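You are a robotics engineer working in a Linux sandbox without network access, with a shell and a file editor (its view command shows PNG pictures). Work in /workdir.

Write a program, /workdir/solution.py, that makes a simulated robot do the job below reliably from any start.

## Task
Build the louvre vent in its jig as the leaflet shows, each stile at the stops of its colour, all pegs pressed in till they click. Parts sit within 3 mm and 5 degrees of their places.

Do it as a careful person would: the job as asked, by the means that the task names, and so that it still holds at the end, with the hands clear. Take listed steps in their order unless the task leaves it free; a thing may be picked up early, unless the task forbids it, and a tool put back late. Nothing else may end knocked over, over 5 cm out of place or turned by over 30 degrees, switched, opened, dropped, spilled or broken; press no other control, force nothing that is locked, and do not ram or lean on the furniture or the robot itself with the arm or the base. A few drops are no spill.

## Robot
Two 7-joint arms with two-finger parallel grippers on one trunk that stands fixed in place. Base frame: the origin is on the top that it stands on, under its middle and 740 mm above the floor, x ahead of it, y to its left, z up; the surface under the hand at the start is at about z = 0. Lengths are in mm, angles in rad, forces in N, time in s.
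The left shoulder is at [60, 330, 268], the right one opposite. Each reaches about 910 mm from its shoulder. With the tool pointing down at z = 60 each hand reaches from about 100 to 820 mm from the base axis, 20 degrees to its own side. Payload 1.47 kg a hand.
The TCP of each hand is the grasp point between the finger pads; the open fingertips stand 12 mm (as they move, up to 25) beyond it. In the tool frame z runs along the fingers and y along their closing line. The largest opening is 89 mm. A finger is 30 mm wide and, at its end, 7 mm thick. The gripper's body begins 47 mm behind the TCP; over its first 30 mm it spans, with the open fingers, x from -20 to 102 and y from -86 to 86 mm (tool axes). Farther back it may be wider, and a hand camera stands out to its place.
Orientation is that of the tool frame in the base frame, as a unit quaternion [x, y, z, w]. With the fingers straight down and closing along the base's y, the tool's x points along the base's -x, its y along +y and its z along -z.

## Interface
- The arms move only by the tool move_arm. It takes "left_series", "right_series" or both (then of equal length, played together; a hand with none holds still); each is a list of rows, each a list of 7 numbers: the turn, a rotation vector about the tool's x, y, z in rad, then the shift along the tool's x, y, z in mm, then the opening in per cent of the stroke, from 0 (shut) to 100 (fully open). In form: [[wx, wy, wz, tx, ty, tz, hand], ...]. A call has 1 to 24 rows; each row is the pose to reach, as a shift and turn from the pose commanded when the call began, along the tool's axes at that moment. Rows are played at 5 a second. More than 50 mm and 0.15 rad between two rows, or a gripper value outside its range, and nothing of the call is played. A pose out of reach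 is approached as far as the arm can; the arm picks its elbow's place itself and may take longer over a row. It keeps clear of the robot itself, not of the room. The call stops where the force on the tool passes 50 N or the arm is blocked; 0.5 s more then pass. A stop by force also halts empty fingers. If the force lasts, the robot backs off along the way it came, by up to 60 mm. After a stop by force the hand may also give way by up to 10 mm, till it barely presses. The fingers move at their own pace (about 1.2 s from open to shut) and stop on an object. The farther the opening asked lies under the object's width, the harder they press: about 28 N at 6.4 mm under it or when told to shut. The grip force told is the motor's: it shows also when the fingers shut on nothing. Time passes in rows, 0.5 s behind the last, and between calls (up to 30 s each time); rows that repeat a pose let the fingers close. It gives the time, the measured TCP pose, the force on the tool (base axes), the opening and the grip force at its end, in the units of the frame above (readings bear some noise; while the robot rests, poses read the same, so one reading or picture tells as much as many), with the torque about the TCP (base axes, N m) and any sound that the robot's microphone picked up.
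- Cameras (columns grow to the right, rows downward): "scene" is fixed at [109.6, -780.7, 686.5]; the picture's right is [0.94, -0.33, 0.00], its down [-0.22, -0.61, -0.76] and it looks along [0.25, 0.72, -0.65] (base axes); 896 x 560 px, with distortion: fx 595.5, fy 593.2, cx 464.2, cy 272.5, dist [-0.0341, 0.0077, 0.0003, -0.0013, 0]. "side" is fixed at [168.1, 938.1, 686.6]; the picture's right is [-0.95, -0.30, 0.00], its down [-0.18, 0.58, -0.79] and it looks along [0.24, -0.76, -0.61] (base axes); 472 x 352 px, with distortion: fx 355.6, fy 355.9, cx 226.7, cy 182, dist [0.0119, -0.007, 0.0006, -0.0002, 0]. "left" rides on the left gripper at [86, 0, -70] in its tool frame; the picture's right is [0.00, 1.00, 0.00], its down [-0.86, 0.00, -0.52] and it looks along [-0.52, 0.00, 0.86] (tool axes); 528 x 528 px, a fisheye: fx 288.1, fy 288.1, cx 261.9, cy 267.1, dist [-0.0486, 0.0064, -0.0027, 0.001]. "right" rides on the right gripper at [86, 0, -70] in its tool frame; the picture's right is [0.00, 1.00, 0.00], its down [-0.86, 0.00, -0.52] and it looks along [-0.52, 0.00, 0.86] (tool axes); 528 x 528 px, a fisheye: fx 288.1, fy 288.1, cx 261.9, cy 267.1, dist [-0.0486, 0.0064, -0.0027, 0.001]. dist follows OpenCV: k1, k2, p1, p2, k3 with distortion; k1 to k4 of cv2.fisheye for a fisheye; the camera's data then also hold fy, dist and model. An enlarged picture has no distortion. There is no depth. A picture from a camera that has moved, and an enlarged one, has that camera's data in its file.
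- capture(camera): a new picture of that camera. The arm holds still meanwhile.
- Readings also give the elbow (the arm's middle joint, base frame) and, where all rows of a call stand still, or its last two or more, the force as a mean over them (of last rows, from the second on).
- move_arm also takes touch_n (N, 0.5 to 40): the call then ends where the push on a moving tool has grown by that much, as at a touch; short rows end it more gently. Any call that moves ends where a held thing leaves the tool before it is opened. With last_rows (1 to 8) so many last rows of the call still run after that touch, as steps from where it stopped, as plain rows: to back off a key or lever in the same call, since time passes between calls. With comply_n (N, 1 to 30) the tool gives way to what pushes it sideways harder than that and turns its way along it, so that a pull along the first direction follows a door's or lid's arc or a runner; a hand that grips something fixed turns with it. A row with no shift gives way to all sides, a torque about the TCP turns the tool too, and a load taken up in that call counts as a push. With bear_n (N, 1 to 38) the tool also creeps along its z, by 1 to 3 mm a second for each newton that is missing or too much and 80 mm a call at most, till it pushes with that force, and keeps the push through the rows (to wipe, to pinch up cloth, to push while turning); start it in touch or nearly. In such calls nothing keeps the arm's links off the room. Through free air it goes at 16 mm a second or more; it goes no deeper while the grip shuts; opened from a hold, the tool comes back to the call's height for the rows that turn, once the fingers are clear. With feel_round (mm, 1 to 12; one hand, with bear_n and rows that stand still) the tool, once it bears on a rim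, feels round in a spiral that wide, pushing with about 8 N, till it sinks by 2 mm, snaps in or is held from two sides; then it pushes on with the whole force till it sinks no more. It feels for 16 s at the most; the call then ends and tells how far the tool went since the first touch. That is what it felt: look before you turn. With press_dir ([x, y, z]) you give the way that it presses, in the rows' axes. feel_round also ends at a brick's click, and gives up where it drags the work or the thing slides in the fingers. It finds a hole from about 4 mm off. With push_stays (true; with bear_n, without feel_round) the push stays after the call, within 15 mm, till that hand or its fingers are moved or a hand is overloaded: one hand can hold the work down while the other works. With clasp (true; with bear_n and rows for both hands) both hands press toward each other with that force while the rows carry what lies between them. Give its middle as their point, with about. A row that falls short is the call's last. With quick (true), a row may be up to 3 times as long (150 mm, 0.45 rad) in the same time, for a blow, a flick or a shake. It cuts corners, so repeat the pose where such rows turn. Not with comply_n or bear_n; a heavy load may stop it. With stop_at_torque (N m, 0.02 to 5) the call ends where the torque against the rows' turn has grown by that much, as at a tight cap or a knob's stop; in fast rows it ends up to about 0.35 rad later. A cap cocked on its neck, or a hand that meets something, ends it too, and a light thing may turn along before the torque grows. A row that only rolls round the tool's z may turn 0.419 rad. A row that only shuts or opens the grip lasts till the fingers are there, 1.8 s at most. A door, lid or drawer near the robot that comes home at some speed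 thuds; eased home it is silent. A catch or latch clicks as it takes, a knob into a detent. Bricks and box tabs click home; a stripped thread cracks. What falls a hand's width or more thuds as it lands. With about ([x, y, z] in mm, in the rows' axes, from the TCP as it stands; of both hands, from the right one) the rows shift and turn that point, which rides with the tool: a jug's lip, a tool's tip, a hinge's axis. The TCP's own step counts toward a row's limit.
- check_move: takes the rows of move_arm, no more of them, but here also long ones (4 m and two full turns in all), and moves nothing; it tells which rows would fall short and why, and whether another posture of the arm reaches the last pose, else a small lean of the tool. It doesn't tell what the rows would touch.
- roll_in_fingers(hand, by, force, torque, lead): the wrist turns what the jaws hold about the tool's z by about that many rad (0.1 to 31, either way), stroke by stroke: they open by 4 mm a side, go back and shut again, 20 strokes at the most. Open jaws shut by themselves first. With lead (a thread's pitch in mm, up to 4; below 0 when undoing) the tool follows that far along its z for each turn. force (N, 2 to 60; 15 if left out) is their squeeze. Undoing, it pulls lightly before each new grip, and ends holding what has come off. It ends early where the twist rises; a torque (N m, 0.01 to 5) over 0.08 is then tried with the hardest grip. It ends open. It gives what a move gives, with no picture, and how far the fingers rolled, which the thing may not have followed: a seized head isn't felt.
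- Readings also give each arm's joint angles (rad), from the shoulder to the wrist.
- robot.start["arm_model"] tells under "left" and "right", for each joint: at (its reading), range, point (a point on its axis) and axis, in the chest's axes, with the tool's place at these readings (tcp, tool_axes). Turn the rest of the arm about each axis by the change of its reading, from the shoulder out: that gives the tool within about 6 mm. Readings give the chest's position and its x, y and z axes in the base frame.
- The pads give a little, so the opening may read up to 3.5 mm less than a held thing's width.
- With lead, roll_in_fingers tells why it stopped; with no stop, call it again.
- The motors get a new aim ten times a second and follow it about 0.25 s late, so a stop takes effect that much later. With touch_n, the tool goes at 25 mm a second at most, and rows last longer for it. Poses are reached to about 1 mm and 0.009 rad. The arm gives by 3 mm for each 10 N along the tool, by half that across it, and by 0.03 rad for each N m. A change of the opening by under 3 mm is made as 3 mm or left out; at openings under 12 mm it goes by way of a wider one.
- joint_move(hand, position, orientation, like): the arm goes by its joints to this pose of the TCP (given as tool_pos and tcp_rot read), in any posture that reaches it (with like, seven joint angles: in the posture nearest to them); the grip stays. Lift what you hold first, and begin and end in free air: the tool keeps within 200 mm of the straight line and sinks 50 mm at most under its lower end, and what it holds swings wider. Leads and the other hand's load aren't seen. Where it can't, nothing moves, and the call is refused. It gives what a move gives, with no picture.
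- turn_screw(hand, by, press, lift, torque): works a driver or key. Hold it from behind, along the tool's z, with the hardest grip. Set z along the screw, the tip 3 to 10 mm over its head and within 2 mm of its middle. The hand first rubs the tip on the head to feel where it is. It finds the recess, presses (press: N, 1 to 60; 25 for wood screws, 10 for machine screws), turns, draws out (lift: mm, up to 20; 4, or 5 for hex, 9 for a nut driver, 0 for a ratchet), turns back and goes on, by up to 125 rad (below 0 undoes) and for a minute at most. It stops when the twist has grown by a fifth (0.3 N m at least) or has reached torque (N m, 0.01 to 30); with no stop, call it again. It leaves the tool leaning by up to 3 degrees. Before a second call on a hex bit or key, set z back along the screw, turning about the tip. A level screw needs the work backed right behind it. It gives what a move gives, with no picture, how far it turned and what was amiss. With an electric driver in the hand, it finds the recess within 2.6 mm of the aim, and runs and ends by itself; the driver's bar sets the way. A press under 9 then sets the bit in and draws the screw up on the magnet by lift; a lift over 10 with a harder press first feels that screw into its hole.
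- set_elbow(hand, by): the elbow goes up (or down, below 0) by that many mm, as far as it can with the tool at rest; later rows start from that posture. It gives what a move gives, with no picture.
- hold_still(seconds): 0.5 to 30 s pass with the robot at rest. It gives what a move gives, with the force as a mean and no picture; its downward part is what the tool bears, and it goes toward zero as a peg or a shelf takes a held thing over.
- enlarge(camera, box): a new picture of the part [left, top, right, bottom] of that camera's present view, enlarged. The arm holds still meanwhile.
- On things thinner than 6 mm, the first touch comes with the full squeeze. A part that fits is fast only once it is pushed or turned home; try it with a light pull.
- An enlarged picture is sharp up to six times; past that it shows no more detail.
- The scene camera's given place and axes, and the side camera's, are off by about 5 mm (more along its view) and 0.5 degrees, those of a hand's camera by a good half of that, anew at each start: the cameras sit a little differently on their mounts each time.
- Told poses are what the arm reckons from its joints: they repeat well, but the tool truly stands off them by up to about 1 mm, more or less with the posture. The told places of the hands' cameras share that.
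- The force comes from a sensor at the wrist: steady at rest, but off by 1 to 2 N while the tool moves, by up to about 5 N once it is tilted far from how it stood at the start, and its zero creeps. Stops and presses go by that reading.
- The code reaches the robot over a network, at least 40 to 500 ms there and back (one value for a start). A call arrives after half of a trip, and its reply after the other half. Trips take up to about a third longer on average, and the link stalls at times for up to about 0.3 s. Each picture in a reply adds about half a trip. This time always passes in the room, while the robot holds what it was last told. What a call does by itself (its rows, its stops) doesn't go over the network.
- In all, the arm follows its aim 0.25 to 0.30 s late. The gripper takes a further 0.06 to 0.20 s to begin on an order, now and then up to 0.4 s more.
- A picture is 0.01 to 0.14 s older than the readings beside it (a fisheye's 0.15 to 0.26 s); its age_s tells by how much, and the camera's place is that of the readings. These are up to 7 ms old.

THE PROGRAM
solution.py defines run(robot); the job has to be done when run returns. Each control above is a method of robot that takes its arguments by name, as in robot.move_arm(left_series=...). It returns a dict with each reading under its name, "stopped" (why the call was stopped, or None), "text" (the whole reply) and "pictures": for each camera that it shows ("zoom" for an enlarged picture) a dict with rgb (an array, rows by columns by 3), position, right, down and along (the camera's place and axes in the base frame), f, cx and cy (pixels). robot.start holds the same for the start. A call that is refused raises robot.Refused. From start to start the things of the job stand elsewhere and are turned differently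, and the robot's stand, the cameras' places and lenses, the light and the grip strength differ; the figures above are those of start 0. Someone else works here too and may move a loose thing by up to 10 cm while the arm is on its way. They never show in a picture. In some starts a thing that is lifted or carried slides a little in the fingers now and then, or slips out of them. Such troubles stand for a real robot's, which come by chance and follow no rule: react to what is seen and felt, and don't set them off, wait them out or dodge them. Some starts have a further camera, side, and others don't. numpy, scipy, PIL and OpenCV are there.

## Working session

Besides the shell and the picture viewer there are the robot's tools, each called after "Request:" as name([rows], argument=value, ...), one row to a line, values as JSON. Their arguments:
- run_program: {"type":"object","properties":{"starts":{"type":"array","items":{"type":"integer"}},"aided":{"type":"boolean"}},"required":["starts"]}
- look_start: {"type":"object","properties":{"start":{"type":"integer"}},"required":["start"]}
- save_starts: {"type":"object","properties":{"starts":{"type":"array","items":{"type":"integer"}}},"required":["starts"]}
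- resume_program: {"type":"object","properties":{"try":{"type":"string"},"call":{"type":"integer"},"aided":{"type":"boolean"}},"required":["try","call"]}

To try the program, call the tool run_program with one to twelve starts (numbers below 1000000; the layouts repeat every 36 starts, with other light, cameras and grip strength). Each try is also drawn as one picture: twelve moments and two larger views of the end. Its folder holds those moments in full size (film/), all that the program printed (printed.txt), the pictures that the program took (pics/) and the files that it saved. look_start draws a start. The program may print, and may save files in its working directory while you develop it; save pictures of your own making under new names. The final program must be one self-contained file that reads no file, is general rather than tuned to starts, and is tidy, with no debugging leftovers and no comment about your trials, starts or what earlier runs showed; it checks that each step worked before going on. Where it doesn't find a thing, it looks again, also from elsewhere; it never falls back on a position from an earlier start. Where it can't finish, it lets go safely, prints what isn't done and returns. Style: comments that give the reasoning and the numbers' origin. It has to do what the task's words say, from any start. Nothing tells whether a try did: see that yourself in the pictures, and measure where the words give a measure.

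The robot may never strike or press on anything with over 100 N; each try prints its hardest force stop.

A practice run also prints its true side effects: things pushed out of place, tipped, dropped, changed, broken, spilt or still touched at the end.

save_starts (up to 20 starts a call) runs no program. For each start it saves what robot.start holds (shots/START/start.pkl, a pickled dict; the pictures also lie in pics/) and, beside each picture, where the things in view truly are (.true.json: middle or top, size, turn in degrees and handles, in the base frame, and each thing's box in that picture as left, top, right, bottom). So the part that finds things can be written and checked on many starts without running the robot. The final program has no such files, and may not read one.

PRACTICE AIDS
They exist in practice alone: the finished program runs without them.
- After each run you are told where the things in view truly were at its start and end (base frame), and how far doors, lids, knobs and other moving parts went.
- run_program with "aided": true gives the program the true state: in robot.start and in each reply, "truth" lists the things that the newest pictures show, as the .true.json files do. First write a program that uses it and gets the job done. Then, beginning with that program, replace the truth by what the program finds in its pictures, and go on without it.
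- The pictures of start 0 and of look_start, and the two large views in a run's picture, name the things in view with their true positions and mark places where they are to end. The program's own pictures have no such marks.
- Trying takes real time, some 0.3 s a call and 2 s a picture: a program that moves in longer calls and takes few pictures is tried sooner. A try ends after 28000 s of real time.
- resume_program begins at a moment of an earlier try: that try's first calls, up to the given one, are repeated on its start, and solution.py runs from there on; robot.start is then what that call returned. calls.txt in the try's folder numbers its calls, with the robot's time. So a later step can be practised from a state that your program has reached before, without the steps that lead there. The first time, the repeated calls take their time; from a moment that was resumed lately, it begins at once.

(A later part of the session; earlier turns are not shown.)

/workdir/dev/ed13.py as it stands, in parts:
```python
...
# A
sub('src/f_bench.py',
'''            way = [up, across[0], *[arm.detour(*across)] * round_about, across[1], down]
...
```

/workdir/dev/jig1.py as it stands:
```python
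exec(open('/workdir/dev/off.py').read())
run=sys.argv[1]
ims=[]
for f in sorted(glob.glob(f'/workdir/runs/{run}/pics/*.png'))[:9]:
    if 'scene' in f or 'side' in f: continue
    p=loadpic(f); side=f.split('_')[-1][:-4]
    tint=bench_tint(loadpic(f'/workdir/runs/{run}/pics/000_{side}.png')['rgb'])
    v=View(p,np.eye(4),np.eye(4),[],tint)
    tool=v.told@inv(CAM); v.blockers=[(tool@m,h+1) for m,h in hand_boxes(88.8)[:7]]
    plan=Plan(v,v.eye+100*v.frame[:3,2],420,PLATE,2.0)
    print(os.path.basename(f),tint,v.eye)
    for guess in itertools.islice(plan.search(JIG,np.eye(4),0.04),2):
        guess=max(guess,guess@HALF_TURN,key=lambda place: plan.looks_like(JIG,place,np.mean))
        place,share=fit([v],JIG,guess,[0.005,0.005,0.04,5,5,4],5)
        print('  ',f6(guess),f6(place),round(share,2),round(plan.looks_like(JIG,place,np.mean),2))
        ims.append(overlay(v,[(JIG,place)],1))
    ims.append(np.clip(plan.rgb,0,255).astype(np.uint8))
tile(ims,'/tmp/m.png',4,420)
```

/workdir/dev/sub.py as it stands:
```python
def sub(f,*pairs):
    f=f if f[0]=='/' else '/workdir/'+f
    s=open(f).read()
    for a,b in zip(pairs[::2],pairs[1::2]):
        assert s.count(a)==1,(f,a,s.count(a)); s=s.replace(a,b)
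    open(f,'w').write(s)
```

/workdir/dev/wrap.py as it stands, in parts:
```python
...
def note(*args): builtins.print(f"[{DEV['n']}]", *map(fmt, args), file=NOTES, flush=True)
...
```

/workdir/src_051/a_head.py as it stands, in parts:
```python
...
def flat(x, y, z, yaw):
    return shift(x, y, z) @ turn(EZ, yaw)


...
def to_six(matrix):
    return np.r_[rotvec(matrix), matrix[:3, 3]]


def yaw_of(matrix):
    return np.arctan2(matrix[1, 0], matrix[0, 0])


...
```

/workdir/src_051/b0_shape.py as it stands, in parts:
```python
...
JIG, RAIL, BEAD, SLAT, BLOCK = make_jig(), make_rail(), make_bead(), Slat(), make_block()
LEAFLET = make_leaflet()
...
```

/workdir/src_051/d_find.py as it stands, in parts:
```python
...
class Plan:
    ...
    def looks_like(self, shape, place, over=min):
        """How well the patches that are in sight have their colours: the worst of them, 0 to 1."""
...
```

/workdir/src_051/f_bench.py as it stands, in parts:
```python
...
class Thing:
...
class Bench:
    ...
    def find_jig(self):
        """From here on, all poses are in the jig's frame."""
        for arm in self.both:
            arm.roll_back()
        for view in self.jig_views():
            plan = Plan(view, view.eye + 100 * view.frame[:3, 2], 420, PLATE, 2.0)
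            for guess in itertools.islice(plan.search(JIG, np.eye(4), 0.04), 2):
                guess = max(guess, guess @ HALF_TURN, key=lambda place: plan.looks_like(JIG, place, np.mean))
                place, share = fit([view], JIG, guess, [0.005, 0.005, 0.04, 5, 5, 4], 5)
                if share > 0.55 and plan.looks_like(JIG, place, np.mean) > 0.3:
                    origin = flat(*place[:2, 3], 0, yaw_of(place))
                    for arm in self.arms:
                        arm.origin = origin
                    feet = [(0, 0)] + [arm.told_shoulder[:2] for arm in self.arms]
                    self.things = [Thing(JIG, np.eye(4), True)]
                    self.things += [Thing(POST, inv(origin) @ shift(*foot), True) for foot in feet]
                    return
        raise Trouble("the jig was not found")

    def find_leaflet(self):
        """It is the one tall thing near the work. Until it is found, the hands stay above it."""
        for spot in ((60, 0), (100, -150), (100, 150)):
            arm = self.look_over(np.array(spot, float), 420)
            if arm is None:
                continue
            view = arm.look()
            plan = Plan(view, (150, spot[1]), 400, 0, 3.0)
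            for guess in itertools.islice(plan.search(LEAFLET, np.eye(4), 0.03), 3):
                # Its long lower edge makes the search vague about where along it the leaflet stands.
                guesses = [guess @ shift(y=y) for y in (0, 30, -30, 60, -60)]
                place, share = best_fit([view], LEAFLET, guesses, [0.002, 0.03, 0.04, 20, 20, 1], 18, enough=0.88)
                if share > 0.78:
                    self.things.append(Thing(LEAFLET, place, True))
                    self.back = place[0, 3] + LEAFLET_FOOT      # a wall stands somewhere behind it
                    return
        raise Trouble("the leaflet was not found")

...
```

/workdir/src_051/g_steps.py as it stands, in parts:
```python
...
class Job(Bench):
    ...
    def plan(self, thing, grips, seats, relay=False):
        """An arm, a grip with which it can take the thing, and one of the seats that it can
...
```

```bash
cd /workdir && sed -n 450,890p src/g_steps.py; cat src/h_run.py
```

```text
                release = self.seat_for(arm, thing, arm.grip, arm.width, releases)
                if release is None:
                    raise Stuck(f"there is no room to lay the {thing.shape.name} down")
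                self.lay_down(arm, next(place for place, other in zip(places, releases) if other is release), 60)

    # ----- Putting

    def vent(self):
        """The jig and all that is built into it so far, as one shape."""
        vent = Shape("vent")
        for thing in self.things:
            if thing.fixed and thing.shape not in (POST, LEAFLET, RACK):
                vent.add(apply(thing.place, thing.shape.points), thing.shape.tangents @ thing.place[:3, :3].T)
                vent.boxes += thing.solids()
        return vent

    def sight(self, view, others):
        """Where the vent appears in this view. The arm's own errors change with its posture."""
        return fit([view], self.vent(), np.eye(4), [0.003, 0.003, 0.004, 1.2, 1.2, 1.2], 2.5, others)[0]

    def hold_over(self, arm, hover, holder=None, doubt=False):
        """Hold the load at hover, and see how it sits in the fingers and where the vent is."""
        thing = arm.load
        self.travel(arm, hover @ arm.grip @ shift(SLAT_ASIDE * (thing.shape is SLAT)))
        thing.place = arm.tool @ inv(arm.grip)
        # A peg is seen enlarged, together with the wood round its hole.
        view = arm.look(apply(thing.place, lattice(box(-14, 14, -14, 14, -10, thing.shape.length + 6), 1e4))
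                        if holder else None)
        # Between the pads a thing can slide, and swivel about their closing line.
        spread = in_axes_of(inv(arm.grip), (0.01, 0.06, 0.003), (3, 0.7, 2))
        slips = [shift(x, 0, z) for x, z in ((0, 0), (5, 0), (-5, 0), (0, 4), (0, -4), (0, 8), (10, 0), (-10, 0))]
        slips += [turn(EY, angle) for angle in (0.1, -0.1, 0.2, -0.2)]
        guesses = [arm.tool @ slip @ inv(arm.grip) for slip in slips]
        if thing.shape is CORNER_PEG and arm.taken_from[2, 2] > 0.9 and not doubt:
            # It hangs plumb, as it stood. That is better known than the picture could tell.
            spread = in_axes_of(inv(arm.grip), (0.01, 0.008, 0.003), (3, 0.7, 2))
        edge_on = thing.shape is SLAT and arm.width < 20
        if edge_on:     # only a slide lengthwise would show, and that faintly; its weight does not pull it that way
            spread = np.array([0.01, 0, 0.003, 3 if doubt else 0.1, 0.4, 0.3])
            guesses = [thing.place @ shift(x) for x in ((0, 4, -4, 8, -8) if doubt else (0,))]
        place, share = best_fit([view], thing.shape, guesses, spread, 3.0, enough=0.7)
        note("held", share, to_six(inv(thing.place) @ place))
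        if share < (0.3 if edge_on else 0.4 if isinstance(thing.shape, Peg) else 0.5):
            show(view, [thing], "held")
            raise Trouble(f"the {thing.shape.name} is not in the fingers as it was")
        thing.place, arm.grip = place, inv(place) @ arm.tool
        seen = self.sight(view, thing.solids(0.5))
        if holder:
            guesses = swung(seen @ holder.place, 0.028) if holder.shape is BEAD else [seen @ holder.place]
            place, share = best_fit([view], holder.shape, guesses, [0.001, 0.001, 0.01, 1, 1, 0.2], 1.5,
                                    thing.solids(0.5) + self.solids(holder, thing, seen=seen), enough=0.62)
            note("holder", share, to_six(inv(seen @ holder.place) @ place))
            if share < 0.35 and self.failed.total() < 2:        # after that, the look from above decides
                raise Trouble(f"the {holder.shape.name} is not where it was seen")
            seen = place @ inv(holder.place)
        show(view, [thing, Thing(self.vent(), seen)], "held")
        return seen

    def inspect(self, arm, thing, seat):
        """Measure a part that was let go, against the vent. Returns how far it is off its seat.
        Slats are as pale as the wood round them, so fewer of their edges show."""
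        # The camera is moved off the plane of a slat, to see one of its faces.
        self.travel(arm, shift(z=45 * (thing.shape is SLAT)) @ arm.aimed @ shift(z=-35), FULL_GAP)
        view, shape = arm.look(), thing.shape
        seen = self.sight(view, thing.solids(0.5))
        place, share = fit([view], shape, seen @ seat, [0.02, 0.02, 0.02, 2, 2, 2], 3.0, self.solids(thing, seen=seen))
        show(view, [Thing(shape, place), Thing(self.vent(), seen)], "inspect")
        thing.place = inv(seen) @ place
        note("inspect", shape.name, share, to_six(inv(seat) @ thing.place), thing.off(seat))
        return thing.off(seat) if share > (0.33 if shape is SLAT else 0.55) else np.inf

    def pegs_in(self, part):
        pegs = self.all(BUTTON_PEG if part.shape is BEAD else CORNER_PEG)
        return [peg for peg in pegs if peg.standing and distances(peg.middle[None], part.solids())[0] < 12]

    def draw_out(self, peg):
        """Take a peg that is in a part's way back to a free hole of the block."""
        holes = [block.place @ shift(x, 18 if peg.shape is CORNER_PEG else -18, BLOCK_FLOOR)
                 for block, x in itertools.product(self.all(BLOCK), BLOCK_HOLES)]
        for hole in holes:
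            choice = (all(apart(hole, other.place) > 10 for other in self.things)
                      and self.plan(peg, standing_grips(peg), turns_of(peg.shape, hole)))
            if choice:
                arm, grip, hole = choice
                peg.fixed = False
                self.grasp(peg, arm, grip)
                # Pulled straight, it would lift the frame. Twisted to and fro, it lets the frame sink off it.
                arm.move(*[peg.place @ flat(0, 0, k, 0.6 * (-1) ** k) @ arm.grip for k in range(15)])
                arm.move(shift(z=30) @ arm.aimed, stride=12)
                return self.lay_down(arm, hole)
        raise Trouble(f"no hand can take the {peg.shape.name} out of the way")

    def still_in(self, part, seat):
        """Until a peg has clicked in a part, it may get moved, and pegs that snap home shake a bead until
        both its own are in. So a part is looked at from above before anything is built on it."""
        shape, pegged = part.shape, any(peg.clicked for peg in self.pegs_in(part))
        arm = (shape is BEAD or not pegged) and self.look_over(seat[:3, 3], 260)
        if not arm:
            return True
        view = arm.look(apply(seat, shape.body(1e4) * 1.3))
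        seen = self.sight(view, part.solids(4))
        guesses = swung(seen @ seat, 0.04) if shape is BEAD else [seen @ seat]
        place, share = best_fit([view], shape, guesses, [0, 0, 0.02, 2, 2, 0], 2.0, self.solids(part, seen=seen), 0.65)
        note("still", shape.name, share, to_six(inv(seen @ seat) @ place), to_six(inv(seat) @ part.place))
        show(view, [Thing(shape, place), Thing(self.vent(), seen)], "still")
        if shape is not BEAD:       # the stops hold it, and it was measured better from nearby
            return share > 0.56     # half of its edges may be mimicked by what lies under and beside it
        # A bare stile has the outline of a bead, but it shows its tag.
        stile = min(self.all(RED_STILE) + self.all(BLUE_STILE), key=lambda stile: apart(stile.place, seat))
        there = share > 0.5 and self.colour_mark(view, stile) < 0.4
        if there:
            part.place = inv(seen) @ place
        return pegged or (there and part.off(seat) < 4)

    def lay_in(self, shape, seat, hover, *way):
        """Bring a long part into its seat, unless it lies there already. Returns the part. hover is the
        pose in which it is looked at, and way are its poses as it goes in, all in the seat's frame."""
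        self.seat = seat
        for part in self.all(shape, True):
            if apart(part.place, seat) < 40:
                if self.still_in(part, seat):
                    return part
                print(f"The {shape.name} has left its seat.")
                self.lose(part)
        self.find_lost()
        for peg in self.pegs_in(Thing(shape, seat)):        # it is put in anew when its turn to be pressed comes
            self.draw_out(peg)
        arm, goal = self.fetch(shape, seat)
        thing, spin = arm.load, inv(seat) @ goal
        for _ in range(3):
            into = self.hold_over(arm, seat @ hover @ spin) @ seat
            held = spin @ arm.grip
            arm.move(into @ hover @ held, into @ way[0] @ held)
            arm.move(*[into @ step @ held for step in way], stride=4, touch_n=14)
            note("in", to_six(inv(into) @ arm.tool @ inv(held)), arm.force)
            if (inv(into) @ arm.tool @ inv(held))[2, 3] < 6.5:      # past all chamfers, it drops the rest of the way
                break
            arm.move(into @ shift(z=hover[2, 3]) @ held, stride=8)
        else:
            raise Trouble(f"the {shape.name} does not go into its seat")
        self.let_go(arm)
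        if self.inspect(arm, thing, goal) > 3.2:
            self.lose(thing)
            raise Gone(f"the {shape.name} is not fully in its seat")
        thing.fixed = True
        return thing

    def put_stile(self, shape):
        """The stops' chamfers lead it in."""
        seat = flat(STILE_X if shape is BLUE_STILE else -STILE_X, 0, PLATE, -np.pi / 2)
        return self.lay_in(shape, seat, shift(z=22), shift(z=14), shift(z=-2.5))

    def put_slat(self, k):
        """A slat has 1 mm of play each way, no more than the arm's own errors.

        So it goes in tipped: one end into its groove's mouth, along to that groove's floor, then
        the other end. A groove's lower wall reaches 9 mm further out than its upper one, and there
        the slat is let down onto that wall. It then slides under the upper wall's sharp lip by its
        own weight. If it were pushed down, friction at one end could wedge it like a drawer.
        """
        stiles = [self.all(shape)[0] if self.all(SLAT, True) else self.put_stile(shape)
                  for shape in (RED_STILE, BLUE_STILE)]
        ends = [apply(stile.place, (k * GROOVE_PITCH + GROOVE_MOUTH, 0, 40)) for stile in stiles]
        mouth = pose((ends[0] + ends[1]) / 2) @ turn(EZ, np.arctan2(*(ends[1] - ends[0])[1::-1]))
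        seat = mouth @ turn(EX, np.pi / 4) @ shift(z=22 - GROOVE_LENGTH)
        arm, goal = self.fetch(SLAT, seat)
        slat, spin = arm.load, pose(rotation=(inv(seat) @ goal)[:3, :3])

        def follow(steps, **how):
            """Steps are along the slat, off the groove's middle, out of the seat, and a tip."""
            return arm.move(*[into @ shift(x, y, z) @ turn(EY, tip) @ held for x, y, z, tip in steps], **how)

        for tries in range(3):
            short = 46.5 + tries        # the upper lip is met at 45 mm from the seat, and that may be what stopped it
            entry = [(-1.5, 2.3, 50.5, 0.05), (1.5, 2.3, 50.5, 0.05), (1.5, 2.3, short, 0), (0.3, 2.3, short, 0)]
            if arm.width < 20:      # half way to the next mouths, with its lowest edge at the stiles' tops
                between = mouth @ shift(y=GROOVE_PITCH / 2) @ turn(EX, np.pi / 4) @ shift(0, 3.7, 21.7)
                self.feel_depth(arm, between @ spin)
            into = self.hold_over(arm, seat @ shift(-1.5, 2.3, 68) @ spin, doubt=tries > 0) @ seat
            held = spin @ arm.grip
            follow([(-1.5, 2.3, 68, 0), (-1.5, 2.3, 61, 0.05)])
            # In the mouths it hangs free. An end that stands on a stile pushes back with 3 N and more.
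            hanging = arm.force
            entered = (follow(np.repeat(entry, 2, axis=0), stride=4, touch_n=14)
                       and np.linalg.norm(arm.force - hanging) < 2.7)
            note("in", to_six(inv(into) @ arm.tool @ inv(held)), arm.force, entered)
            if entered and (arm.width < 20 or follow([(0, -2, 46.5, 0)] * 3 + [(0, -2, 41, 0), (0, -0.5, SHALLOW, 0)],
                                                     stride=4, touch_n=20)):
                break
            follow([(0, 2.3, 68, 0)], stride=8)
        else:
            raise Trouble("the slat does not go into its grooves")
        if arm.width < 20:
            # Opened by twice 2.3 mm, the lower pad lines up with the lower wall, and bears the slat.
            arm.load = None
            arm.set_gap(12.6)
            arm.move(into @ shift(0.3, 2.3, 18) @ held, stride=4, touch_n=6)
            arm.move(into @ shift(0.3, 1, 46) @ held, opening=15, stride=12)
        else:
            self.let_go(arm)
        slat.place = seat
        arm = self.push_home(slat)
        if self.inspect(arm, slat, seat) > 8:       # what was felt may have been something else
            self.lose(slat)
            self.find_lost()
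            slat = next((slat for slat in self.all(SLAT, False) if apart(slat.place, seat) < 9
                         and abs(slat.place[:3, 1] @ seat[:3, 1]) > 0.98), None)
            if slat is None:
                raise Gone("the slat is not in its grooves")
        slat.place, slat.fixed, slat.views = seat, True, []     # the grooves place it better than a picture does

    def feel_depth(self, arm, place):
        """A slat slides in the fingers, and the camera cannot tell how deep. So it is stood on both
        stiles, which also levels it. It slants by 45 degrees there."""
        tool = place @ arm.grip
        self.travel(arm, shift(z=16) @ tool)
        for force in (10, 18):
            touched = not arm.move(shift(z=-12) @ tool, stride=2.5, touch_n=force)
            rise = arm.tool[2, 3] - tool[2, 3]
            note("depth", rise * 2 ** 0.5, touched, arm.force)
            arm.move(shift(z=rise + 12) @ tool, stride=6)
            if rise < 2.5:      # or it may still stand on one end only
                break
        if not touched:
            raise Trouble("the slat is not in the fingers as it was")
        arm.grip = shift(z=rise * 2 ** 0.5) @ arm.grip

    def push_home(self, slat):
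        """Feel for a slat's upper edge with the shut fingertips, and push it home if it hangs.
        Returns the arm that did so."""
        grips = [Grip(tool, 0, 0, 0) for tool in fingers_at((0, 0, 22), 0, 0, 0)]
        choice = self.plan(slat, grips, [slat.place])
        if choice:
            arm, home = choice[0], slat.place @ choice[1].tool
            self.travel(arm, home @ shift(z=-55))       # beyond it, even if it has not slid down at all
            arm.set_gap(0)
            touched = not arm.move(home @ shift(z=5), stride=5, touch_n=3)
            note("touch", to_six(inv(home) @ arm.tool), arm.force)
            if touched and (inv(home) @ arm.tool)[2, 3] < -3:
                arm.move(home @ shift(z=5), stride=3, touch_n=10)
                note("push", to_six(inv(home) @ arm.tool), arm.force)
            short = -(inv(home) @ arm.tool)[2, 3]
            arm.move(home @ shift(z=-35), stride=12)
        if not choice or not touched or short > 3:
            self.lose(slat)
            raise Gone("the slat is not fully in its grooves")
        return arm

    def put_rail(self, side):
        """Tipped, so that one shoulder drops between the stiles and then guides the other."""
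        out = 1.5 * side
        way = [shift(x, y * out, z) @ turn(EY, tip) for x, y, z, tip in (
            (-4, 1, 40, 0.08), (-4, 1, 32, 0.08), (-4, 1, 21, 0.08), (2, 1, 21, 0.08), (2, 1, 16, 0.02),
            (1, 0.5, 10, 0), (0, 0, 4, 0), (0, 0, -2.5, 0))]
        return self.lay_in(RAIL, shift(0, RAIL_Y * side, PLATE), *way)

    def put_bead(self, stile):
        seat = flat(*stile.place[:2, 3], FRAME_TOP, yaw_of(stile.place))
        return self.lay_in(BEAD, seat, shift(z=10), shift(z=5), shift(z=-1.5))

    def put_peg(self, shape, stile, mouth):
        """Push a peg through its holder and into the tight part of the stile's hole, which lies
        straight under mouth. Let go any higher, it would rattle there and might jump out."""
        holder = self.put_bead(stile) if shape is BUTTON_PEG else self.put_rail(np.sign(mouth[1, 3]))
        arm, turned = self.fetch(shape, mouth @ shift(z=-10))
        peg, clicks = arm.load, arm.clicks
        upper = min((pose(hole, turned[:3, :3]) for hole in apply(holder.place, holder.shape.holes)),
                    key=lambda hole: apart(hole, mouth))

        def sunk():
            return -(inv(hole) @ arm.tool @ inv(arm.grip))[2, 3]

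        def dab(spot, height, stride):
            """Rubbed over the wood, the tip would swivel in the fingers. So it only comes straight down."""
            arm.move(pose((*spot[:2, 3], height), spot[:3, :3]) @ arm.grip)
            arm.move(spot @ shift(z=-min(free + 1, PEG_DEPTH[shape] - 6)) @ arm.grip, stride=stride, touch_n=6)
            note("in", free, to_six(inv(hole) @ arm.tool @ inv(arm.grip)), arm.force, (spot - hole)[:3, 3])

        def feel_for(level, limit, offsets):
            """Try round about while the tip stands at this level. Returns the hole as it was felt:
            the camera errs along its line of sight, and the wood's true height tells how far."""
            error, felt = np.inf, hole
            for offset in offsets:
                if level - 5 < sunk() < limit:
                    error = min(error, sunk() - level)
                    felt = pose(offset + error * ray / -ray[2]) @ hole
                    arm.move(shift(z=2.5) @ arm.tool)
                    dab(felt, hole[2, 3] - sunk(), 1.5)
            return felt

        for again in range(3):
            hole = self.hold_over(arm, upper @ shift(z=8), holder, doubt=again > 0) @ upper
            if not again:       # a search may drag the holder along, but the stile's hole stays
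                lower = (hole + mouth - upper)[:3, 3]
            below = (lower - hole[:3, 3]) * (1, 1, 0)
            ray, free = hole[:3, 3] - apply(arm.tool, CAMERA_AT), free_length(arm.grip, arm.gap)
            enough = min(PEG_THROUGH[shape] + 2, free - 1.5)
            # The tip's bevel finds a hole from 1.3 to 1.7 mm off. So the first try lies between the
            # two holes, and the others lie about that far apart.
            ring = [np.zeros(3)] + [apply(turn(EZ, k * np.pi / 3), 1.8 * unit(ray * (1, 1, 0)))
                                    for k in (0, 3, 1, 4, 2, 5)]
            swing = [far * holder.place[:3, 1] for far in (0, 1.8, -1.8, 3.6, -3.6)]
            pinned = shape is BUTTON_PEG and any(other.fixed for other in self.pegs_in(holder))
            dab(pose(unit(below) * min(0.7, np.linalg.norm(below) / 2)) @ hole, hole[2, 3] + 3, 3)
            hole = feel_for(0, 5, ring)
            # The last try brings the holder back to where it lay.
            feel_for(PEG_THROUGH[shape], enough, [below + offset for offset in (swing if pinned else ring)] + ring[:1])
            # A peg that sticks in a rail would lift it if it were drawn out. Let go, it stands up and slides on.
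            if sunk() >= (enough if shape is BUTTON_PEG else 8):
                break
            arm.move(shift(z=8 + sunk()) @ arm.tool, stride=8)
        else:
            raise Trouble(f"the {shape.name} does not go into its hole")
        depth = sunk()
        arm.move(arm.tool)      # takes the push off
        self.let_go(arm)
        peg.place = turned @ shift(z=10 - depth)
        peg.fixed, peg.clicked = True, arm.clicks > clicks
        show(self.look_at(arm, peg), [peg], "freed")

    def ease_in(self, peg):
        """Take a peg whose tip stands beside the lower hole, and feel round for that hole."""
        choice = self.plan(peg, standing_grips(peg), [peg.place])
        if choice is None:
            raise Trouble(f"no hand can grip the {peg.shape.name}")
        arm, grip, _ = choice
        self.grasp(peg, arm, grip)
        clicks = arm.clicks
        arm.move(*[arm.aimed] * 3, bear_n=12, feel_round=3)
        note("eased", arm.force, arm.clicks - clicks)
        self.let_go(arm)
        peg.clicked = arm.clicks > clicks

    def press_peg(self, shape, stile, mouth):
        """Press a peg with the shut fingertips until it clicks."""
        seat, self.seat = mouth @ shift(z=-PEG_DEPTH[shape]), mouth @ shift(z=-10)
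        peg = next((peg for peg in self.all(shape, True) if apart(peg.place, seat) < 30), None)
        if peg and self.failed.total() % 3 == 2 and peg.place[2, 3] - seat[2, 3] > 12:
            peg.fixed = False       # easing has not brought it into the tight part: it is put anew
        if not (peg and peg.fixed):
            self.put_peg(shape, stile, mouth)
            peg = min(self.all(shape, True), key=lambda peg: apart(peg.place, seat))
        elif self.failed:
            self.ease_in(peg)
        if peg.clicked:
            return
        choice = self.plan(peg, pressing_grips(peg), [seat])
        if choice is None:
            raise Trouble(f"no hand can press the {shape.name}")
        arm, grip, _ = choice
        home = shift(z=seat[2, 3] - peg.place[2, 3]) @ peg.place @ grip.tool
        clicks = arm.clicks
        clear = shift(z=max(26, peg.place[2, 3] - seat[2, 3] + 10)) @ home
        self.travel(arm, clear, 0)
        arm.move(shift(z=-3) @ home, stride=5, touch_n=3)
        note("touch", to_six(inv(home) @ arm.tool), arm.force)
        proud = arm.tool[2, 3] - home[2, 3]
        for force in (22, 30, 38):      # in steps: the more is missing, the harder the peg comes home
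            # A peg that stands beside the stile's hole is 14 mm proud or more. A push would only throw it out.
            if arm.clicks == clicks and -2 < proud < 13.6 + self.failed.total() / 3:
                arm.move(*[arm.aimed] * 10, bear_n=force, comply_n=1)
                note("press", to_six(inv(home) @ arm.tool), arm.force, arm.clicks - clicks)
                proud = arm.tool[2, 3] - home[2, 3]
        arm.move(clear)
        peg.place, peg.clicked = shift(z=max(proud, 0) + seat[2, 3] - peg.place[2, 3]) @ peg.place, arm.clicks > clicks
        if proud < -2 and not peg.clicked:
            self.lose(peg)
            raise Gone(f"the {shape.name} is not in its hole")
        if not peg.clicked:
            raise Trouble(f"the {shape.name} did not click")

    # ----- The job

    def attempt(self, name, step):
        """Try a step until it works. What has failed is shunned in the next try."""
        self.failed.clear()
        self.dead_ends.clear()
        fresh = True
        for _ in range(10):
            try:
                self.unload()
                for arm in self.arms:
                    if arm.wound or not fresh:
                        self.freshen(arm)
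                fresh = True
                return step()
            except Gone as trouble:
                print(f"{name}: {trouble}")
            except (Trouble, self.both[0].robot.Refused) as trouble:
                print(f"{name}: {trouble}")
                self.failed[self.choice or (None, 0)] += 1
                fresh = self.failed.total() % 2
        raise Stuck("it failed ten times")

    def find_parts(self):
        """All of the kit, before any of it is touched: each part is also in the way of the others."""
        self.survey([RED_STILE, BLUE_STILE, RAIL], (0, -300), 380, 6)
        self.survey([SLAT, BLOCK, BEAD], (-40, 330), 360, 6)
        slats = self.all(SLAT)
        if slats:       # they stand in one row, 120 mm long; what lies far from it only looks like a slat
            row = max(([other for other in slats if apart(other.place, slat.place) < 135] for slat in slats), key=len)
            self.things = [thing for thing in self.things if thing.shape not in (RACK, SLAT)] + row
            middle = np.mean([slat.middle[:2] for slat in row], 0)
            self.things.append(Thing(RACK, flat(*middle, 0, yaw_of(row[0].place)), True))
        self.search_block()
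        self.survey([BUTTON_PEG], self.all(BLOCK)[0].middle if self.all(BLOCK) else (0, 300), 300, 5)

    def steps(self):
        """The leaflet's steps in their order, each with its name."""
        yield "find the jig", self.find_jig
        yield "calibrate the cameras", self.calibrate_arms
        yield "find the leaflet", self.find_leaflet
        yield "find the parts", self.find_parts
        for shape in (RED_STILE, BLUE_STILE):
            yield shape.name, functools.partial(self.put_stile, shape)
        for k in range(-2, 3):
            yield f"slat {k + 3}", functools.partial(self.put_slat, k)
        for side in (-1, 1):
            yield "rail", functools.partial(self.put_rail, side)
        stiles = self.all(RED_STILE) + self.all(BLUE_STILE)
        for step, x, stile in itertools.product((self.put_peg, self.press_peg), (RAIL_Y, -RAIL_Y), stiles):
            yield "corner peg", functools.partial(step, CORNER_PEG, stile, pose(apply(stile.place, (x, 0, 40))))
        for stile in stiles:
            yield "cover bead", functools.partial(self.put_bead, stile)
        # A button peg holds by its last millimetres only, so each is pressed before the next is fetched.
        for stile, x, step in itertools.product(stiles, (-BUTTON_Y, BUTTON_Y), (self.put_peg, self.press_peg)):
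            yield "button peg", functools.partial(step, BUTTON_PEG, stile, pose(apply(stile.place, (x, 0, 52))))

    def finish(self):
        """Leave nothing in the fingers, and take the hands out of the way."""
        failures = (Trouble, Stuck, self.both[0].robot.Refused)
        with contextlib.suppress(*failures):
            self.unload()
        for arm in self.both:
            with contextlib.suppress(*failures):
                if arm.load:        # no free place was found for it: it is set down where it is
                    arm.move(shift(z=-arm.tool[2, 3]) @ arm.aimed, stride=5, touch_n=4)
                    self.let_go(arm)
            arm.load = None
            with contextlib.suppress(*failures):
                self.park(arm)


def run(robot):
    job = Job(robot)
    try:
        for name, step in job.steps():
            job.attempt(name, step)
        print("The vent is built.")
    except Stuck as trouble:
        print(f"Not done: '{name}' and all steps after it, because {trouble}.")
    finally:
        job.finish()
```

```bash
cd /workdir && python3 - <<'EOF'
import sys; sys.path.insert(0,'dev')
from sub import sub
sub('src/f_bench.py','''                if share > 0.55 and plan.looks_like(JIG, place, np.mean) > 0.3:
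                    origin = flat(*place[:2, 3], 0, yaw_of(place))
                    for arm''','''                origin = flat(*place[:2, 3], 0, yaw_of(place))
                note("jig", to_six(place), share, plan.looks_like(JIG, origin, np.mean))
                if share > 0.55 and plan.looks_like(JIG, origin, np.mean) > 0.3:
                    for arm''')
sub('src/f_bench.py','''                if share > 0.78:
                    self.things.append(Thing(LEAFLET''','''                note("leaflet", to_six(place), share)
                if share > 0.78:
                    self.things.append(Thing(LEAFLET''')
EOF
cat dev/wrap.py; cat build.py; sed -i 's/round(plan.looks_like(JIG,place,np.mean),2)/round(plan.looks_like(JIG,flat(*place[:2,3],0,yaw_of(place)),np.mean),2)/' dev/jig1.py; python3 dev/jig1.py 051_start35 | cut -c1-120
```

```text
# ======== development wrapper ========
import pickle, base64, time, traceback, zlib
np.set_printoptions(precision=2, suppress=True, linewidth=220)
DEV = dict(n=0, shown=0)
def fmt(a):
    if isinstance(a, (float, np.floating)): return f"{a:.2f}"
    if isinstance(a, np.ndarray) and a.shape == (6,): return f"<{np.degrees(a[:3]).round(1)} {a[3:].round(1)}>"
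    return str(a).replace("\n", " / ")
NOTES = open("notes.txt", "w"); TRUTH = open("truth.txt", "w")
import builtins
def note(*args): builtins.print(f"[{DEV['n']}]", *map(fmt, args), file=NOTES, flush=True)
def print(*args, file=None, **kw):
    if file: return builtins.print(*args, file=file, **kw)
    note("!!", *args); builtins.print(f"[{DEV['n']}]", *args)
def show(view, things, tag):
    s = 2 if view.rgb.shape[0] < 600 else 1
    im = cv2.resize(view.rgb.astype(np.uint8), None, fx=s, fy=s, interpolation=cv2.INTER_CUBIC)
    for k, t in enumerate(things):
        _, px, *_ = drawn_edges(view, t.shape, t.place, things[0].solids(0.5) if k else ())
        for u in px: cv2.circle(im, tuple(np.round(((u + 0.5) * s - 0.5) * 16).astype(int)), 14, (0, 255, 0) if k == 0 else (0, 200, 255), -1, cv2.LINE_AA, 4)
    DEV['shown'] += 1
    if DEV.get('truth') and tag != 'found':
        o = DEV['job'].active.origin; m = apply(o, things[0].middle)
        c = [t for t in DEV['truth'] if things[0].shape.name.split()[-1] in t['name'] and 'centre' in t]
        if c:
            t = min(c, key=lambda t: np.linalg.norm(t['centre'] - m)); np.linalg.norm(t['centre'] - m) < 25 and note("      true-est", tag, ((t['centre'] - m) @ o[:3, :3]).round(1))
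    cv2.imwrite(f"o{DEV['n']:04d}_{tag}{DEV['shown'] if tag == 'found' else ''}.jpg", im[..., ::-1])
class Logged:
    def __init__(self, robot):
        self.r, self.start, self.Refused = robot, robot.start, robot.Refused
        self.log = open("log.txt", "w")
    def __getattr__(self, name):
        def call(**kw):
            DEV['n'] += 1
            t = time.time()
            try: r = getattr(self.r, name)(**kw)
            except self.Refused as e:
                print(DEV['n'], name, "REFUSED", e, file=self.log, flush=True); note("REFUSED", name, e); raise
            side = next((k[:-7] for k in kw if k.endswith("_series")), kw.get("hand"))
            out = [DEV['n'], name, side, {k: (len(v) if k.endswith("_series") else v) for k, v in kw.items()}, f"{time.time() - t:.1f}s"]
            if side and side + "_tool_pos" in r:
                out += [r['clock']] + [np.array(r[f"{side}_{k}"]) for k in ("tool_pos", "force", "finger_gap", "joint angles")] + [r['stopped']]
                extra = {k: v for k, v in r.items() if k not in self.start and k != 'truth' and 'joints allow' not in k}
                if extra: out.append(extra)
            elif name == "check_move": out.append(r['text'][:200])
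            if r.get('truth'): DEV['truth'] = r['truth']; print(DEV['n'], [(t['name'], list(t['centre'])) for t in r['truth'] if 'centre' in t], file=TRUTH, flush=True)
            print(*out, file=self.log, flush=True)
            return r
        return call
SHAPES = {s.name: s for s in globals().copy().values() if isinstance(s, Shape)}
def dump(job, k):
    st = dict(k=k, n=DEV['n'], active=job.active and job.active.side, things=[(t.shape.name, {a: b for a, b in vars(t).items() if a not in ('shape', 'views')}) for t in job.things],
              arms=[{a: b for a, b in vars(arm).items() if a not in ('robot', 'first_view', 'load')} for arm in job.both], back=job.back, working=[a.side for a in job.arms],
              first=[{a: b for a, b in job.both[0].robot.start['pictures'][s].items() if a != 'rgb'} for s in ('right', 'left')],
              start={a: b for a, b in job.both[0].robot.start.items() if a not in ('pictures', 'text', 'truth')})
    if job.lost: st['lost'] = [(t.shape.name, t.place, h) for t, h in job.lost]
    DEV['k'] = k
    pickle.dump(st, open(f"{'lost' if job.lost else 'state'}{k:02d}_{DEV['n']}.pkl", "wb"))
_fetch = Job.fetch
def fetch(self, shape, seat):
    if self.lost: dump(self, DEV['k'])
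    return _fetch(self, shape, seat)
Job.fetch = fetch
_sweep = Arm.sweep
def sweep(self, *poses, opening=None):
    if self.load and DEV.get('drop') is not None:
        path = self.between([self.aimed, *poses], 40, 0.12); k = max(1, int(DEV.pop('drop') * (len(path) - 2)))
        if k > 8: _sweep(self, *path[:k - 8])
        part = path[max(0, k - 8):k + 2]; rows = self.rows(part)
        for row in rows[self.side + '_series'][-3:]: row[6] = (self.width + 12) / FULL_GAP * 100
        self.read(self.robot.move_arm(**rows)); self.aim, self.trust = self.told, 0
        note("DROPPED", self.load.shape.name, to_six(self.tool @ inv(self.grip)))
        self.move(self.aimed, opening=0)
    return _sweep(self, *poses, opening=opening)
Arm.sweep = sweep
_hold = Job.hold_over
def hold_over(self, arm, hover, holder=None, doubt=False):
    seen = _hold(self, arm, hover, holder, doubt)
    if 'tilt' in OPT and arm.load.shape is CORNER_PEG and DEV.get('tilted') != DEV['k']:
        DEV['tilted'] = DEV['k']; a = np.radians(float(OPT['tilt'])) * (-1) ** DEV['k']
        arm.grip = turn(arm.grip[:3, 1], a) @ arm.grip; note("TILTED", np.degrees(a))
    return seen
Job.hold_over = hold_over
def run(robot):
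    robot = Logged(robot); first = 0; real = robot.start
    if STATE:
        st = pickle.loads(zlib.decompress(base64.b64decode(STATE)))
        robot.start = dict(st['start'], text='', pictures={s: dict(p, rgb=np.zeros((528, 528, 3), np.uint8) + 60) for s, p in zip(('right', 'left'), st['first'])})
    job = DEV['job'] = Job(robot)
    if STATE:
        first, DEV['n'] = st['k'], st['n']
        job.back, job.arms = st['back'], [a for a in job.both if a.side in st['working']]
        for arm, d in zip(job.both, st['arms']):
            vars(arm).update(d)
            if arm.side == st['active']: job.active = arm
        for name, d in st['things']:
            t = Thing(SHAPES[name], None); vars(t).update(d); job.things.append(t)
        if 'lost' in st:
            job.lost = [(Thing(SHAPES[name], place), hints) for name, place, hints in st['lost']]
        if 'lost' in st or OPT.get('reread'):
            for arm in job.both:
                arm.read(real); arm.aim, arm.trust, arm.opening = arm.told, 0, arm.gap
    t0 = time.time()
    try:
        for k, (name, step) in enumerate(job.steps()):
            if k < first or any(s in name for s in SKIP): continue
            dump(job, k)
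            if k >= LAST: break
            note("=====", k, name, f"{time.time() - t0:.0f}s")
            rng = np.random.default_rng([k, SEED, int(abs(robot.start['left_tool_pos'][0]) * 10)])
            DEV['drop'] = rng.uniform(0.05, 0.95) if rng.random() < DROP and any(s in name for s in DROPS) else None
            (job.attempt(name, step) if hasattr(job, 'attempt') else step())
        else:
            dump(job, k + 1); note("===== ALL DONE")
    except Exception:
        print(traceback.format_exc()[-500:])
    if hasattr(job, 'finish') and LAST > 50: job.finish()
    print("end", k, name, f"{time.time() - t0:.0f}s", f"cpu {time.process_time():.0f}s")
import sys,glob,base64,zlib,re
# build.py [last=N] [state=path] | final
a=dict(x.split('=') if '=' in x else (x,1) for x in sys.argv[1:])
src=''.join(open(f).read() for f in sorted(glob.glob('/workdir/src/*.py')))
if 'final' in a:
    src=re.sub(r'^ *(note|show)\(.*\n','',src,flags=re.M)
else:
    st=base64.b64encode(zlib.compress(open(glob.glob(a['state'])[0],'rb').read())).decode() if 'state' in a else ''
    if st: print(glob.glob(a['state']))
    src+=f"\nOPT={ {k:v for k,v in a.items() if k!='state'} }\nDROP={a.get('drop',0)}\nSEED={a.get('seed',0)}\nDROPS={a.get('drops','').split(',')}\nSTATE={st!r}\nLAST={a.get('last',99)}\nSKIP={[s for s in a.get('skip','').split(',') if s]}\n"+open('/workdir/dev/wrap.py').read()
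compile(src,'solution.py','exec')
open('/workdir/solution.py','w').write(src)
000_left.png [81. 75. 66.] [315.3 231.5 379.4]
   <[ 0.   0.  -0.2] [365.3  15.4   0. ]> <[ 0.1 -0.1  0. ] [364.   17.7   4.6]> 0.7 1.0
   <[0.  0.  4.6] [359.3 187.4   0. ]> <[0.1 0.2 4.1] [357.4 187.    3.1]> 0.21 0.42
000_right.png [71. 65. 56.] [ 334.  -189.9  378.4]
   <[ 0.   0.  -0.2] [359.7  20.1   0. ]> <[ 0.1  0.3 -0.1] [360.1  17.6   3.1]> 0.73 1.0
   <[0.  0.  2.3] [ 365.7 -169.9    0. ]> <[0.5 0.1 3.2] [ 365.6 -169.    -0.4]> 0.24 0.45
015_right.png [71. 65. 56.] [ 484.8 -131.1  450.1]
   <[ 0.   0.  -0.2] [367.2  15.4   0. ]> <[ 0.3 -0.  -0.2] [367.4  13.4   2.6]> 0.75 1.0
   <[0. 0. 0.] [ 369.2 -168.6    0. ]> <[-0.  -0.2  0.2] [ 367.5 -167.5    3. ]> 0.3 0.5
022_right.png [71. 65. 56.] [ 485.3 -430.   449. ]
   <[0. 0. 0.] [ 369.2 -154.2    0. ]> <[0.2 0.1 0.3] [ 369.  -159.2    2.6]> 0.31 0.47
027_right.png [71. 65. 56.] [ 624.9 -231.7  450.3]
   <[ 0.   0.  -0.2] [367.3  18.3   0. ]> <[ 0.3 -0.  -0.3] [367.9  14.7   2.4]> 0.73 1.0
   <[ 0.   0.  -0.2] [ 365.3 -165.7    0. ]> <[-0.2 -0.6 -0.7] [ 367.5 -167.5    5. ]> 0.31 0.5
042_left.png [81. 75. 66.] [485.9 129.9 450.6]
   <[ 0.   0.  -0.2] [370.3  14.1   0. ]> <[-0.3  0.   0. ] [370.4  13.9   5.5]> 0.71 1.0
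   <[0. 0. 0.] [368.3 190.1   0. ]> <[-0.1 -0.   0.3] [369.9 187.1   5.2]> 0.26 0.48
047_left.png [81. 75. 66.] [487.3 429.6 450.2]
   <[0. 0. 0.] [367.6 185.7   0. ]> <[-0.  -0.4 -0.4] [370.7 191.4   5.5]> 0.3 0.5
   <[ 0.   0.  -2.5] [365.6  15.7   0. ]> <[-0.3 -0.   0. ] [370.3  15.9   6.1]> 0.72 0.5
```

```bash
cd /workdir && for s in 33 64 32 34 56 58; do echo == $s; cat runs/051_start$s/printed.txt | cut -c1-200| head; done; grep -n -i "50 N\|force" runs/051_start32/log.txt | head -5 | cut -c1-200; head -3 runs/051_start32/log.txt | cut -c1-300
```

```text
== 33
[645] cover bead: the cover bead is not fully in its seat
[690] cover bead: the cover bead is not fully in its seat
[846] button peg: the button peg had to be drawn into the open
[902] end 30 button peg 1816s cpu 286s
== 64
[598] corner peg: the corner peg did not click
[732] button peg: the button peg did not come between the fingers
[872] end 30 button peg 1544s cpu 108s
== 32
[154] blue stile: the blue stile slipped out of the fingers
[874] button peg: the button peg slipped out of the fingers
[935] end 30 button peg 1931s cpu 177s
== 34
[280] slat 3: the slat slipped out of the fingers
[443] rail: the rail slipped out of the fingers
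[807] The cover bead has left its seat.
[911] end 30 button peg 1729s cpu 179s
== 56
[150] slat 1: the slat slipped out of the fingers
[421] corner peg: the corner peg slipped out of the fingers
[730] button peg: it found no way there; nothing moved
[836] end 30 button peg 1536s cpu 141s
== 58
[154] blue stile: the blue stile slipped out of the fingers
[849] end 30 button peg 1517s cpu 156s
123:123 move_arm left {'left_series': 1} 1.5s 179.6 [ 304.1 -182.    42. ] [-0.4  1.3  1.3] 32.0 [ 0.84  0.59  0.32  1.82 -0.25  0.77 -1.79] None {'left_mean force': [-0.24, 0.5, 0.49], 'right_mean fo
129:129 move_arm left {'left_series': 6, 'touch_n': 14} 2.4s 190.1 [274.1  14.6  57.8] [-0.3  0.5 -0.6] 32.0 [ 0.73  0.04  0.24  2.57 -0.    0.54 -0.6 ] stopped in row 6 (left hand): the force on the 
130:130 move_arm left {'left_series': 1} 2.6s 192.5 [274.1  14.4  57.9] [-0.1  0.   0.1] 38.4 [ 0.73  0.04  0.24  2.57  0.    0.53 -0.61] None {'left_mean force': [-0.12, 0.45, -0.04], 'right_mean for
151:151 move_arm right {'right_series': 1} 1.9s 222.1 [ 431.5 -272.6   42.2] [-0.4  0.1  2.2] 32.0 [-0.08  0.07  0.23  2.6  -0.04  0.47  0.34] None {'left_mean force': [-0.03, -0.04, 0.04], 'right_mea
174:174 move_arm right {'right_series': 1} 1.3s 283.9 [ 439.9 -196.7   49.9] [-0.9  0.   2.1] 32.0 [ 0.23  0.11  0.09  2.51  0.13  0.51 -2.34] None {'left_mean force': [0.23, 0.01, 0.36], 'right_mean 
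1 move_arm right {'right_series': 8} 1.2s 2.4 [ 367.3 -135.2  306.6] [0.1 0.1 0. ] 88.8 [ 0.87 -0.41 -0.25  2.2  -0.1   1.34 -2.03] None
2 move_arm left {'left_series': 8} 1.2s 4.9 [396.1 239.8 283.3] [ 0.1 -0.2 -0.1] 88.8 [ 0.49 -0.45 -0.19  2.31 -0.09  1.28 -2.06] None
3 check_move right {'right_series': 4} 1.1s every row is in reach
```

```bash
cd /workdir && for s in 32 34 56 58; do echo == $s; grep -n -o "^[0-9]* move_arm [a-z]* {[^}]*}.*passed [0-9]* N[^{]*\|^[0-9]* move_arm [a-z]* {[^}]*}.*stopped in row[^{]*50 N[^{]*" runs/051_start$s/log.txt | cut -c1-330 | head -4; done; awk -F'[][]' '$2>=600 && $2<=740' runs/051_start33/notes.txt | cut -c1-170 | head -70
```

```text
== 32
593:593 move_arm right {'right_series': 10, 'bear_n': 30, 'comply_n': 1} 4.0s 936.4 [ 456.7 -102.5   94.1] [-0.3 -0.2  1.6] 0.0 [ 0.04  0.17  0.48  2.28 -0.13  0.7   0.1 ] stopped in row 3 (right hand): the force on the tool passed its limit at 50 N (the readings are from after the stop); the commanded pose is now the measured o
== 34
802:802 move_arm left {'left_series': 10, 'bear_n': 30, 'comply_n': 1} 9.4s 1170.0 [272.2 -39.8 100.8] [-0.2  1.   1.7] 0.0 [ 0.68  0.06  0.37  2.38 -0.04  0.7   1.6 ] stopped in row 5 (left hand): the force on the tool passed its limit at 50 N (the readings are from after the stop); the commanded pose is now the measured one {'
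== 56
567:567 move_arm right {'right_series': 10, 'bear_n': 30, 'comply_n': 1} 5.2s 728.7 [ 461.2 -501.5   94.1] [-0.4  1.1  1.9] 0.0 [ 0.08  0.11 -0.49  2.35  0.08  0.7  -0.46] stopped in row 4 (right hand): the force on the tool passed its limit at 50 N (the readings are from after the stop); the commanded pose is now the measured o
== 58
563:563 move_arm left {'left_series': 10, 'bear_n': 30, 'comply_n': 1} 7.2s 729.8 [ 274.  -102.5   94.2] [-0.1 -0.3 -0.7] 0.0 [ 0.57  0.27  0.56  2.17 -0.21  0.75  0.21] stopped in row 5 (left hand): the force on the tool passed its limit at 50 N (the readings are from after the stop); the commanded pose is now the measured one 
710:710 move_arm left {'left_series': 10, 'bear_n': 30, 'comply_n': 1} 9.2s 933.9 [273.8  66.9 100.7] [-0.4  0.6 -0.2] 0.0 [ 1.05 -0.22 -0.17  2.68 -0.07  0.68  1.46] stopped in row 6 (left hand): the force on the tool passed its limit at 50 N (the readings are from after the stop); the commanded pose is now the measured one {'l
[601] take <[-180.    0.    0.] [37.5 -0.  26.3]> (np.float64(32.0), np.float64(46.0), np.float64(1.25), 0)
[605] confirm cover bead left 0.88 <[-0.  -0.4  0. ] [-0.2  0.7 -0.2]>
[605]       true-est take [-1.1  0.  -1.2]
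[607] confirm cover bead left 0.88 <[-0.   0.3  0.1] [-0.9 -0.2 -0.6]>
[607]       true-est take [-0.3  0.3 -0.6]
[614] held 0.82 <[-0.1  0.2 -0.1] [-1.   0.6  0. ]>
[614]       true-est held [-0.2 -0.7 -0.2]
[616] in <[-0.1 -0.1 -0. ] [0.1 0.4 0.8]> [-0.7  1.4  6.1]
[621]       true-est inspect [-0.1 -0.1 -1.3]
[621] inspect cover bead 0.81 <[-0.4 -0.3 -0.1] [-0.7  0.5  1. ]> 1.84
[621] ===== 22 cover bead 904s
[623] take <[-180.    0.    0.] [ 0.  -0.  26.3]> (np.float64(32.0), np.float64(46.0), np.float64(0.0), 0)
[629] confirm cover bead left 0.95 <[ 0.1 -0.2  0. ] [-0.8 -0.2  0.7]>
[629]       true-est take [-0.7  0.9 -0.7]
[631] confirm cover bead left 0.91 <[0.2 0.2 0. ] [-0.3  0.1 -0.3]>
[631]       true-est take [-0.5  1.  -0.4]
[638] held 0.83 <[0. 0. 0.] [-0.5  0.1  0.1]>
[638]       true-est held [-0.4 -0.2 -0.4]
[640] in <[-0.1 -0.1  0. ] [-0.3  0.8  0.6]> [-0.6  1.   4.7]
[645]       true-est inspect [-0.7  1.2 -2.1]
[645] inspect cover bead 0.74 <[ 0.3 -1.   0.1] [-0.2  0.7  1.9]> 3.84
[645] !! cover bead: the cover bead is not fully in its seat
[653] fallen cover bead <[ -2.2   2.2 -90. ] [91.6  0.6 51.8]> 0.53 1.00 True False
[653] fallen cover bead <[ 2.2  2.2 90. ] [91.6  0.6 51.8]> 0.53 1.00 True False
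[653] fallen cover bead <[-14.6   4.6  16.1] [ 11.5 -13.5  59.6]> 0.19 0.79 True False
[653] fallen cover bead <[11.4  6.4 31.8] [-4.5  4.4 48.8]> 0.17 0.74 True False
[653] fallen cover bead <[12.  -4.  24.4] [-7.3 10.   8.3]> 0.40 0.62 False False
[653] fallen cover bead <[ 19.5  30.9 135. ] [ 15.4 182.6   5.7]> 0.23 0.24 False False
[653] fallen cover bead <[-16.5 -80.3 141.7] [157.5 -49.6   7.5]> 0.03 0.00 False False
[653] fallen cover bead <[-0.5 -2.5 29.3] [-34.3  24.2   3.2]> 0.43 0.46 False False
[657] fallen cover bead <[ 0.5  0.1 89.8] [92.2  0.8 51.4]> 0.58 0.99 True False
[657] fallen cover bead <[ 0.6  0.1 89.8] [92.2  0.8 51.4]> 0.58 0.99 True False
[657] fallen cover bead <[ -5.3   5.8 -90. ] [90.6  0.9 51. ]> 0.54 0.99 True False
[657] fallen cover bead <[9.  1.2 0.7] [-4.5 71.3 11.8]> 0.28 0.71 False False
[657] fallen cover bead <[-20.1  -0.3  -0.4] [-25.8  -7.6   4.9]> 0.19 1.00 False False
[657] fallen cover bead <[-9.8  5.   5. ] [ 6.5 52.  17.6]> 0.17 0.94 False False
[657] fallen cover bead <[ 1.1  1.2 89.5] [-90.6   1.2  51.6]> 0.26 1.00 False False
[657] fallen cover bead <[12.1 -0.5 -0.4] [-26.3  -0.   12.9]> 0.36 0.52 False False
[662] fallen cover bead <[-6.2  3.   3.3] [-9.8 95.2  1.3]> 0.39 0.50 False False
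[662] fallen cover bead <[-0.9 -0.8 90. ] [92.4  0.6 52. ]> 0.50 1.00 True False
[662] fallen cover bead <[  0.8  -0.9 -90. ] [92.4  0.6 52. ]> 0.50 1.00 True False
[662] fallen cover bead <[  0.4   1.3 155.1] [25.  72.3 55.5]> 0.17 0.89 True False
[662] fallen cover bead <[30.6 15.4  7.2] [-18.  108.2   3.7]> 0.41 0.70 False False
[662] fallen cover bead <[ -1.1 -28.5 177.4] [-9.  55.1 13.8]> 0.29 0.73 False False
[662] fallen cover bead <[-2.6  6.8  7.6] [23.1 89.1 74.1]> 0.12 0.53 True True
[662] fallen cover bead <[17.4  9.7 87.3] [ 86.  170.4  22.7]> 0.09 0.35 False False
[666] fallen cover bead <[  0.3  -0.6 -90. ] [92.1  0.7 51.7]> 0.51 1.00 True False
[666] fallen cover bead <[  0.3  -0.6 -90. ] [92.1  0.7 51.7]> 0.51 1.00 True False
[666] fallen cover bead <[ 18.6 -12.  175.8] [-23.7  55.5   5. ]> 0.13 0.71 False False
[666] fallen cover bead <[ -6.1  -5.9 178.7] [-15.9 105.9   4. ]> 0.83 0.88 False False
[666] fallen cover bead <[ 17.9  -9.1 176.7] [-23.4  55.4   5.8]> 0.13 0.72 False False
[666] fallen cover bead <[-13.1   8.7 177.1] [-6.1 80.5 67. ]> 0.15 0.92 True True
[666] fallen cover bead <[-24.5   1.3   0.8] [-15.4  99.7   2.8]> 0.51 0.87 False False
[666] fallen cover bead <[-21.   36.2 165.6] [-1.9 79.2 55.4]> 0.23 0.78 False True
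[671] fallen cover bead <[  0.    0.1 -90. ] [92.2  0.9 51.1]> 0.62 1.00 True False
[671] fallen cover bead <[ 0.1 -0.  90. ] [92.2  0.9 51.1]> 0.62 1.00 True False
[671] fallen cover bead <[-13.2  15.6 145.1] [ 5.2 20.3  5.4]> 0.28 0.49 False False
[671] fallen cover bead <[  0.4  32.1 139. ] [-3.7 27.1  1.9]> 0.29 0.51 False False
[671] fallen cover bead <[ -3.7  57.9 147.3] [-27.8  75.3  13.6]> 0.18 0.48 False False
[671] fallen cover bead <[  4.3 -14.4 169.8] [  45.5 -111.8   61.7]> 0.00 0.87 True True
[671] fallen cover bead <[27.3 -0.5  0.1] [-12.8  80.2   5. ]> 0.25 0.92 False False
[671] fallen cover bead <[  4.3 -14.5 169.8] [  45.4 -111.8   61.6]> 0.00 0.87 True True
[671]       true-est fallen [-1.   0.1  0.3]
[673] take <[-180.    0.    0.] [ 0.  -0.  26.3]> (np.float64(32.0), np.float64(46.0), np.float64(0.0), 0)
[676] confirm cover bead left 0.79 <[-0.1 -0.1  0.1] [-0.   0.1  0.3]>
[676]       true-est take [-1.   0.1  0. ]
[678] confirm cover bead left 0.78 <[-0.5 -0.  -0. ] [-0.  -0.3  0.4]>
[678]       true-est take [-0.8  0.  -0.4]
[683] held 0.84 <[-0.  0.  0.] [-0.8  0.2  0.3]>
[683]       true-est held [-0.3  0.1 -0.3]
```

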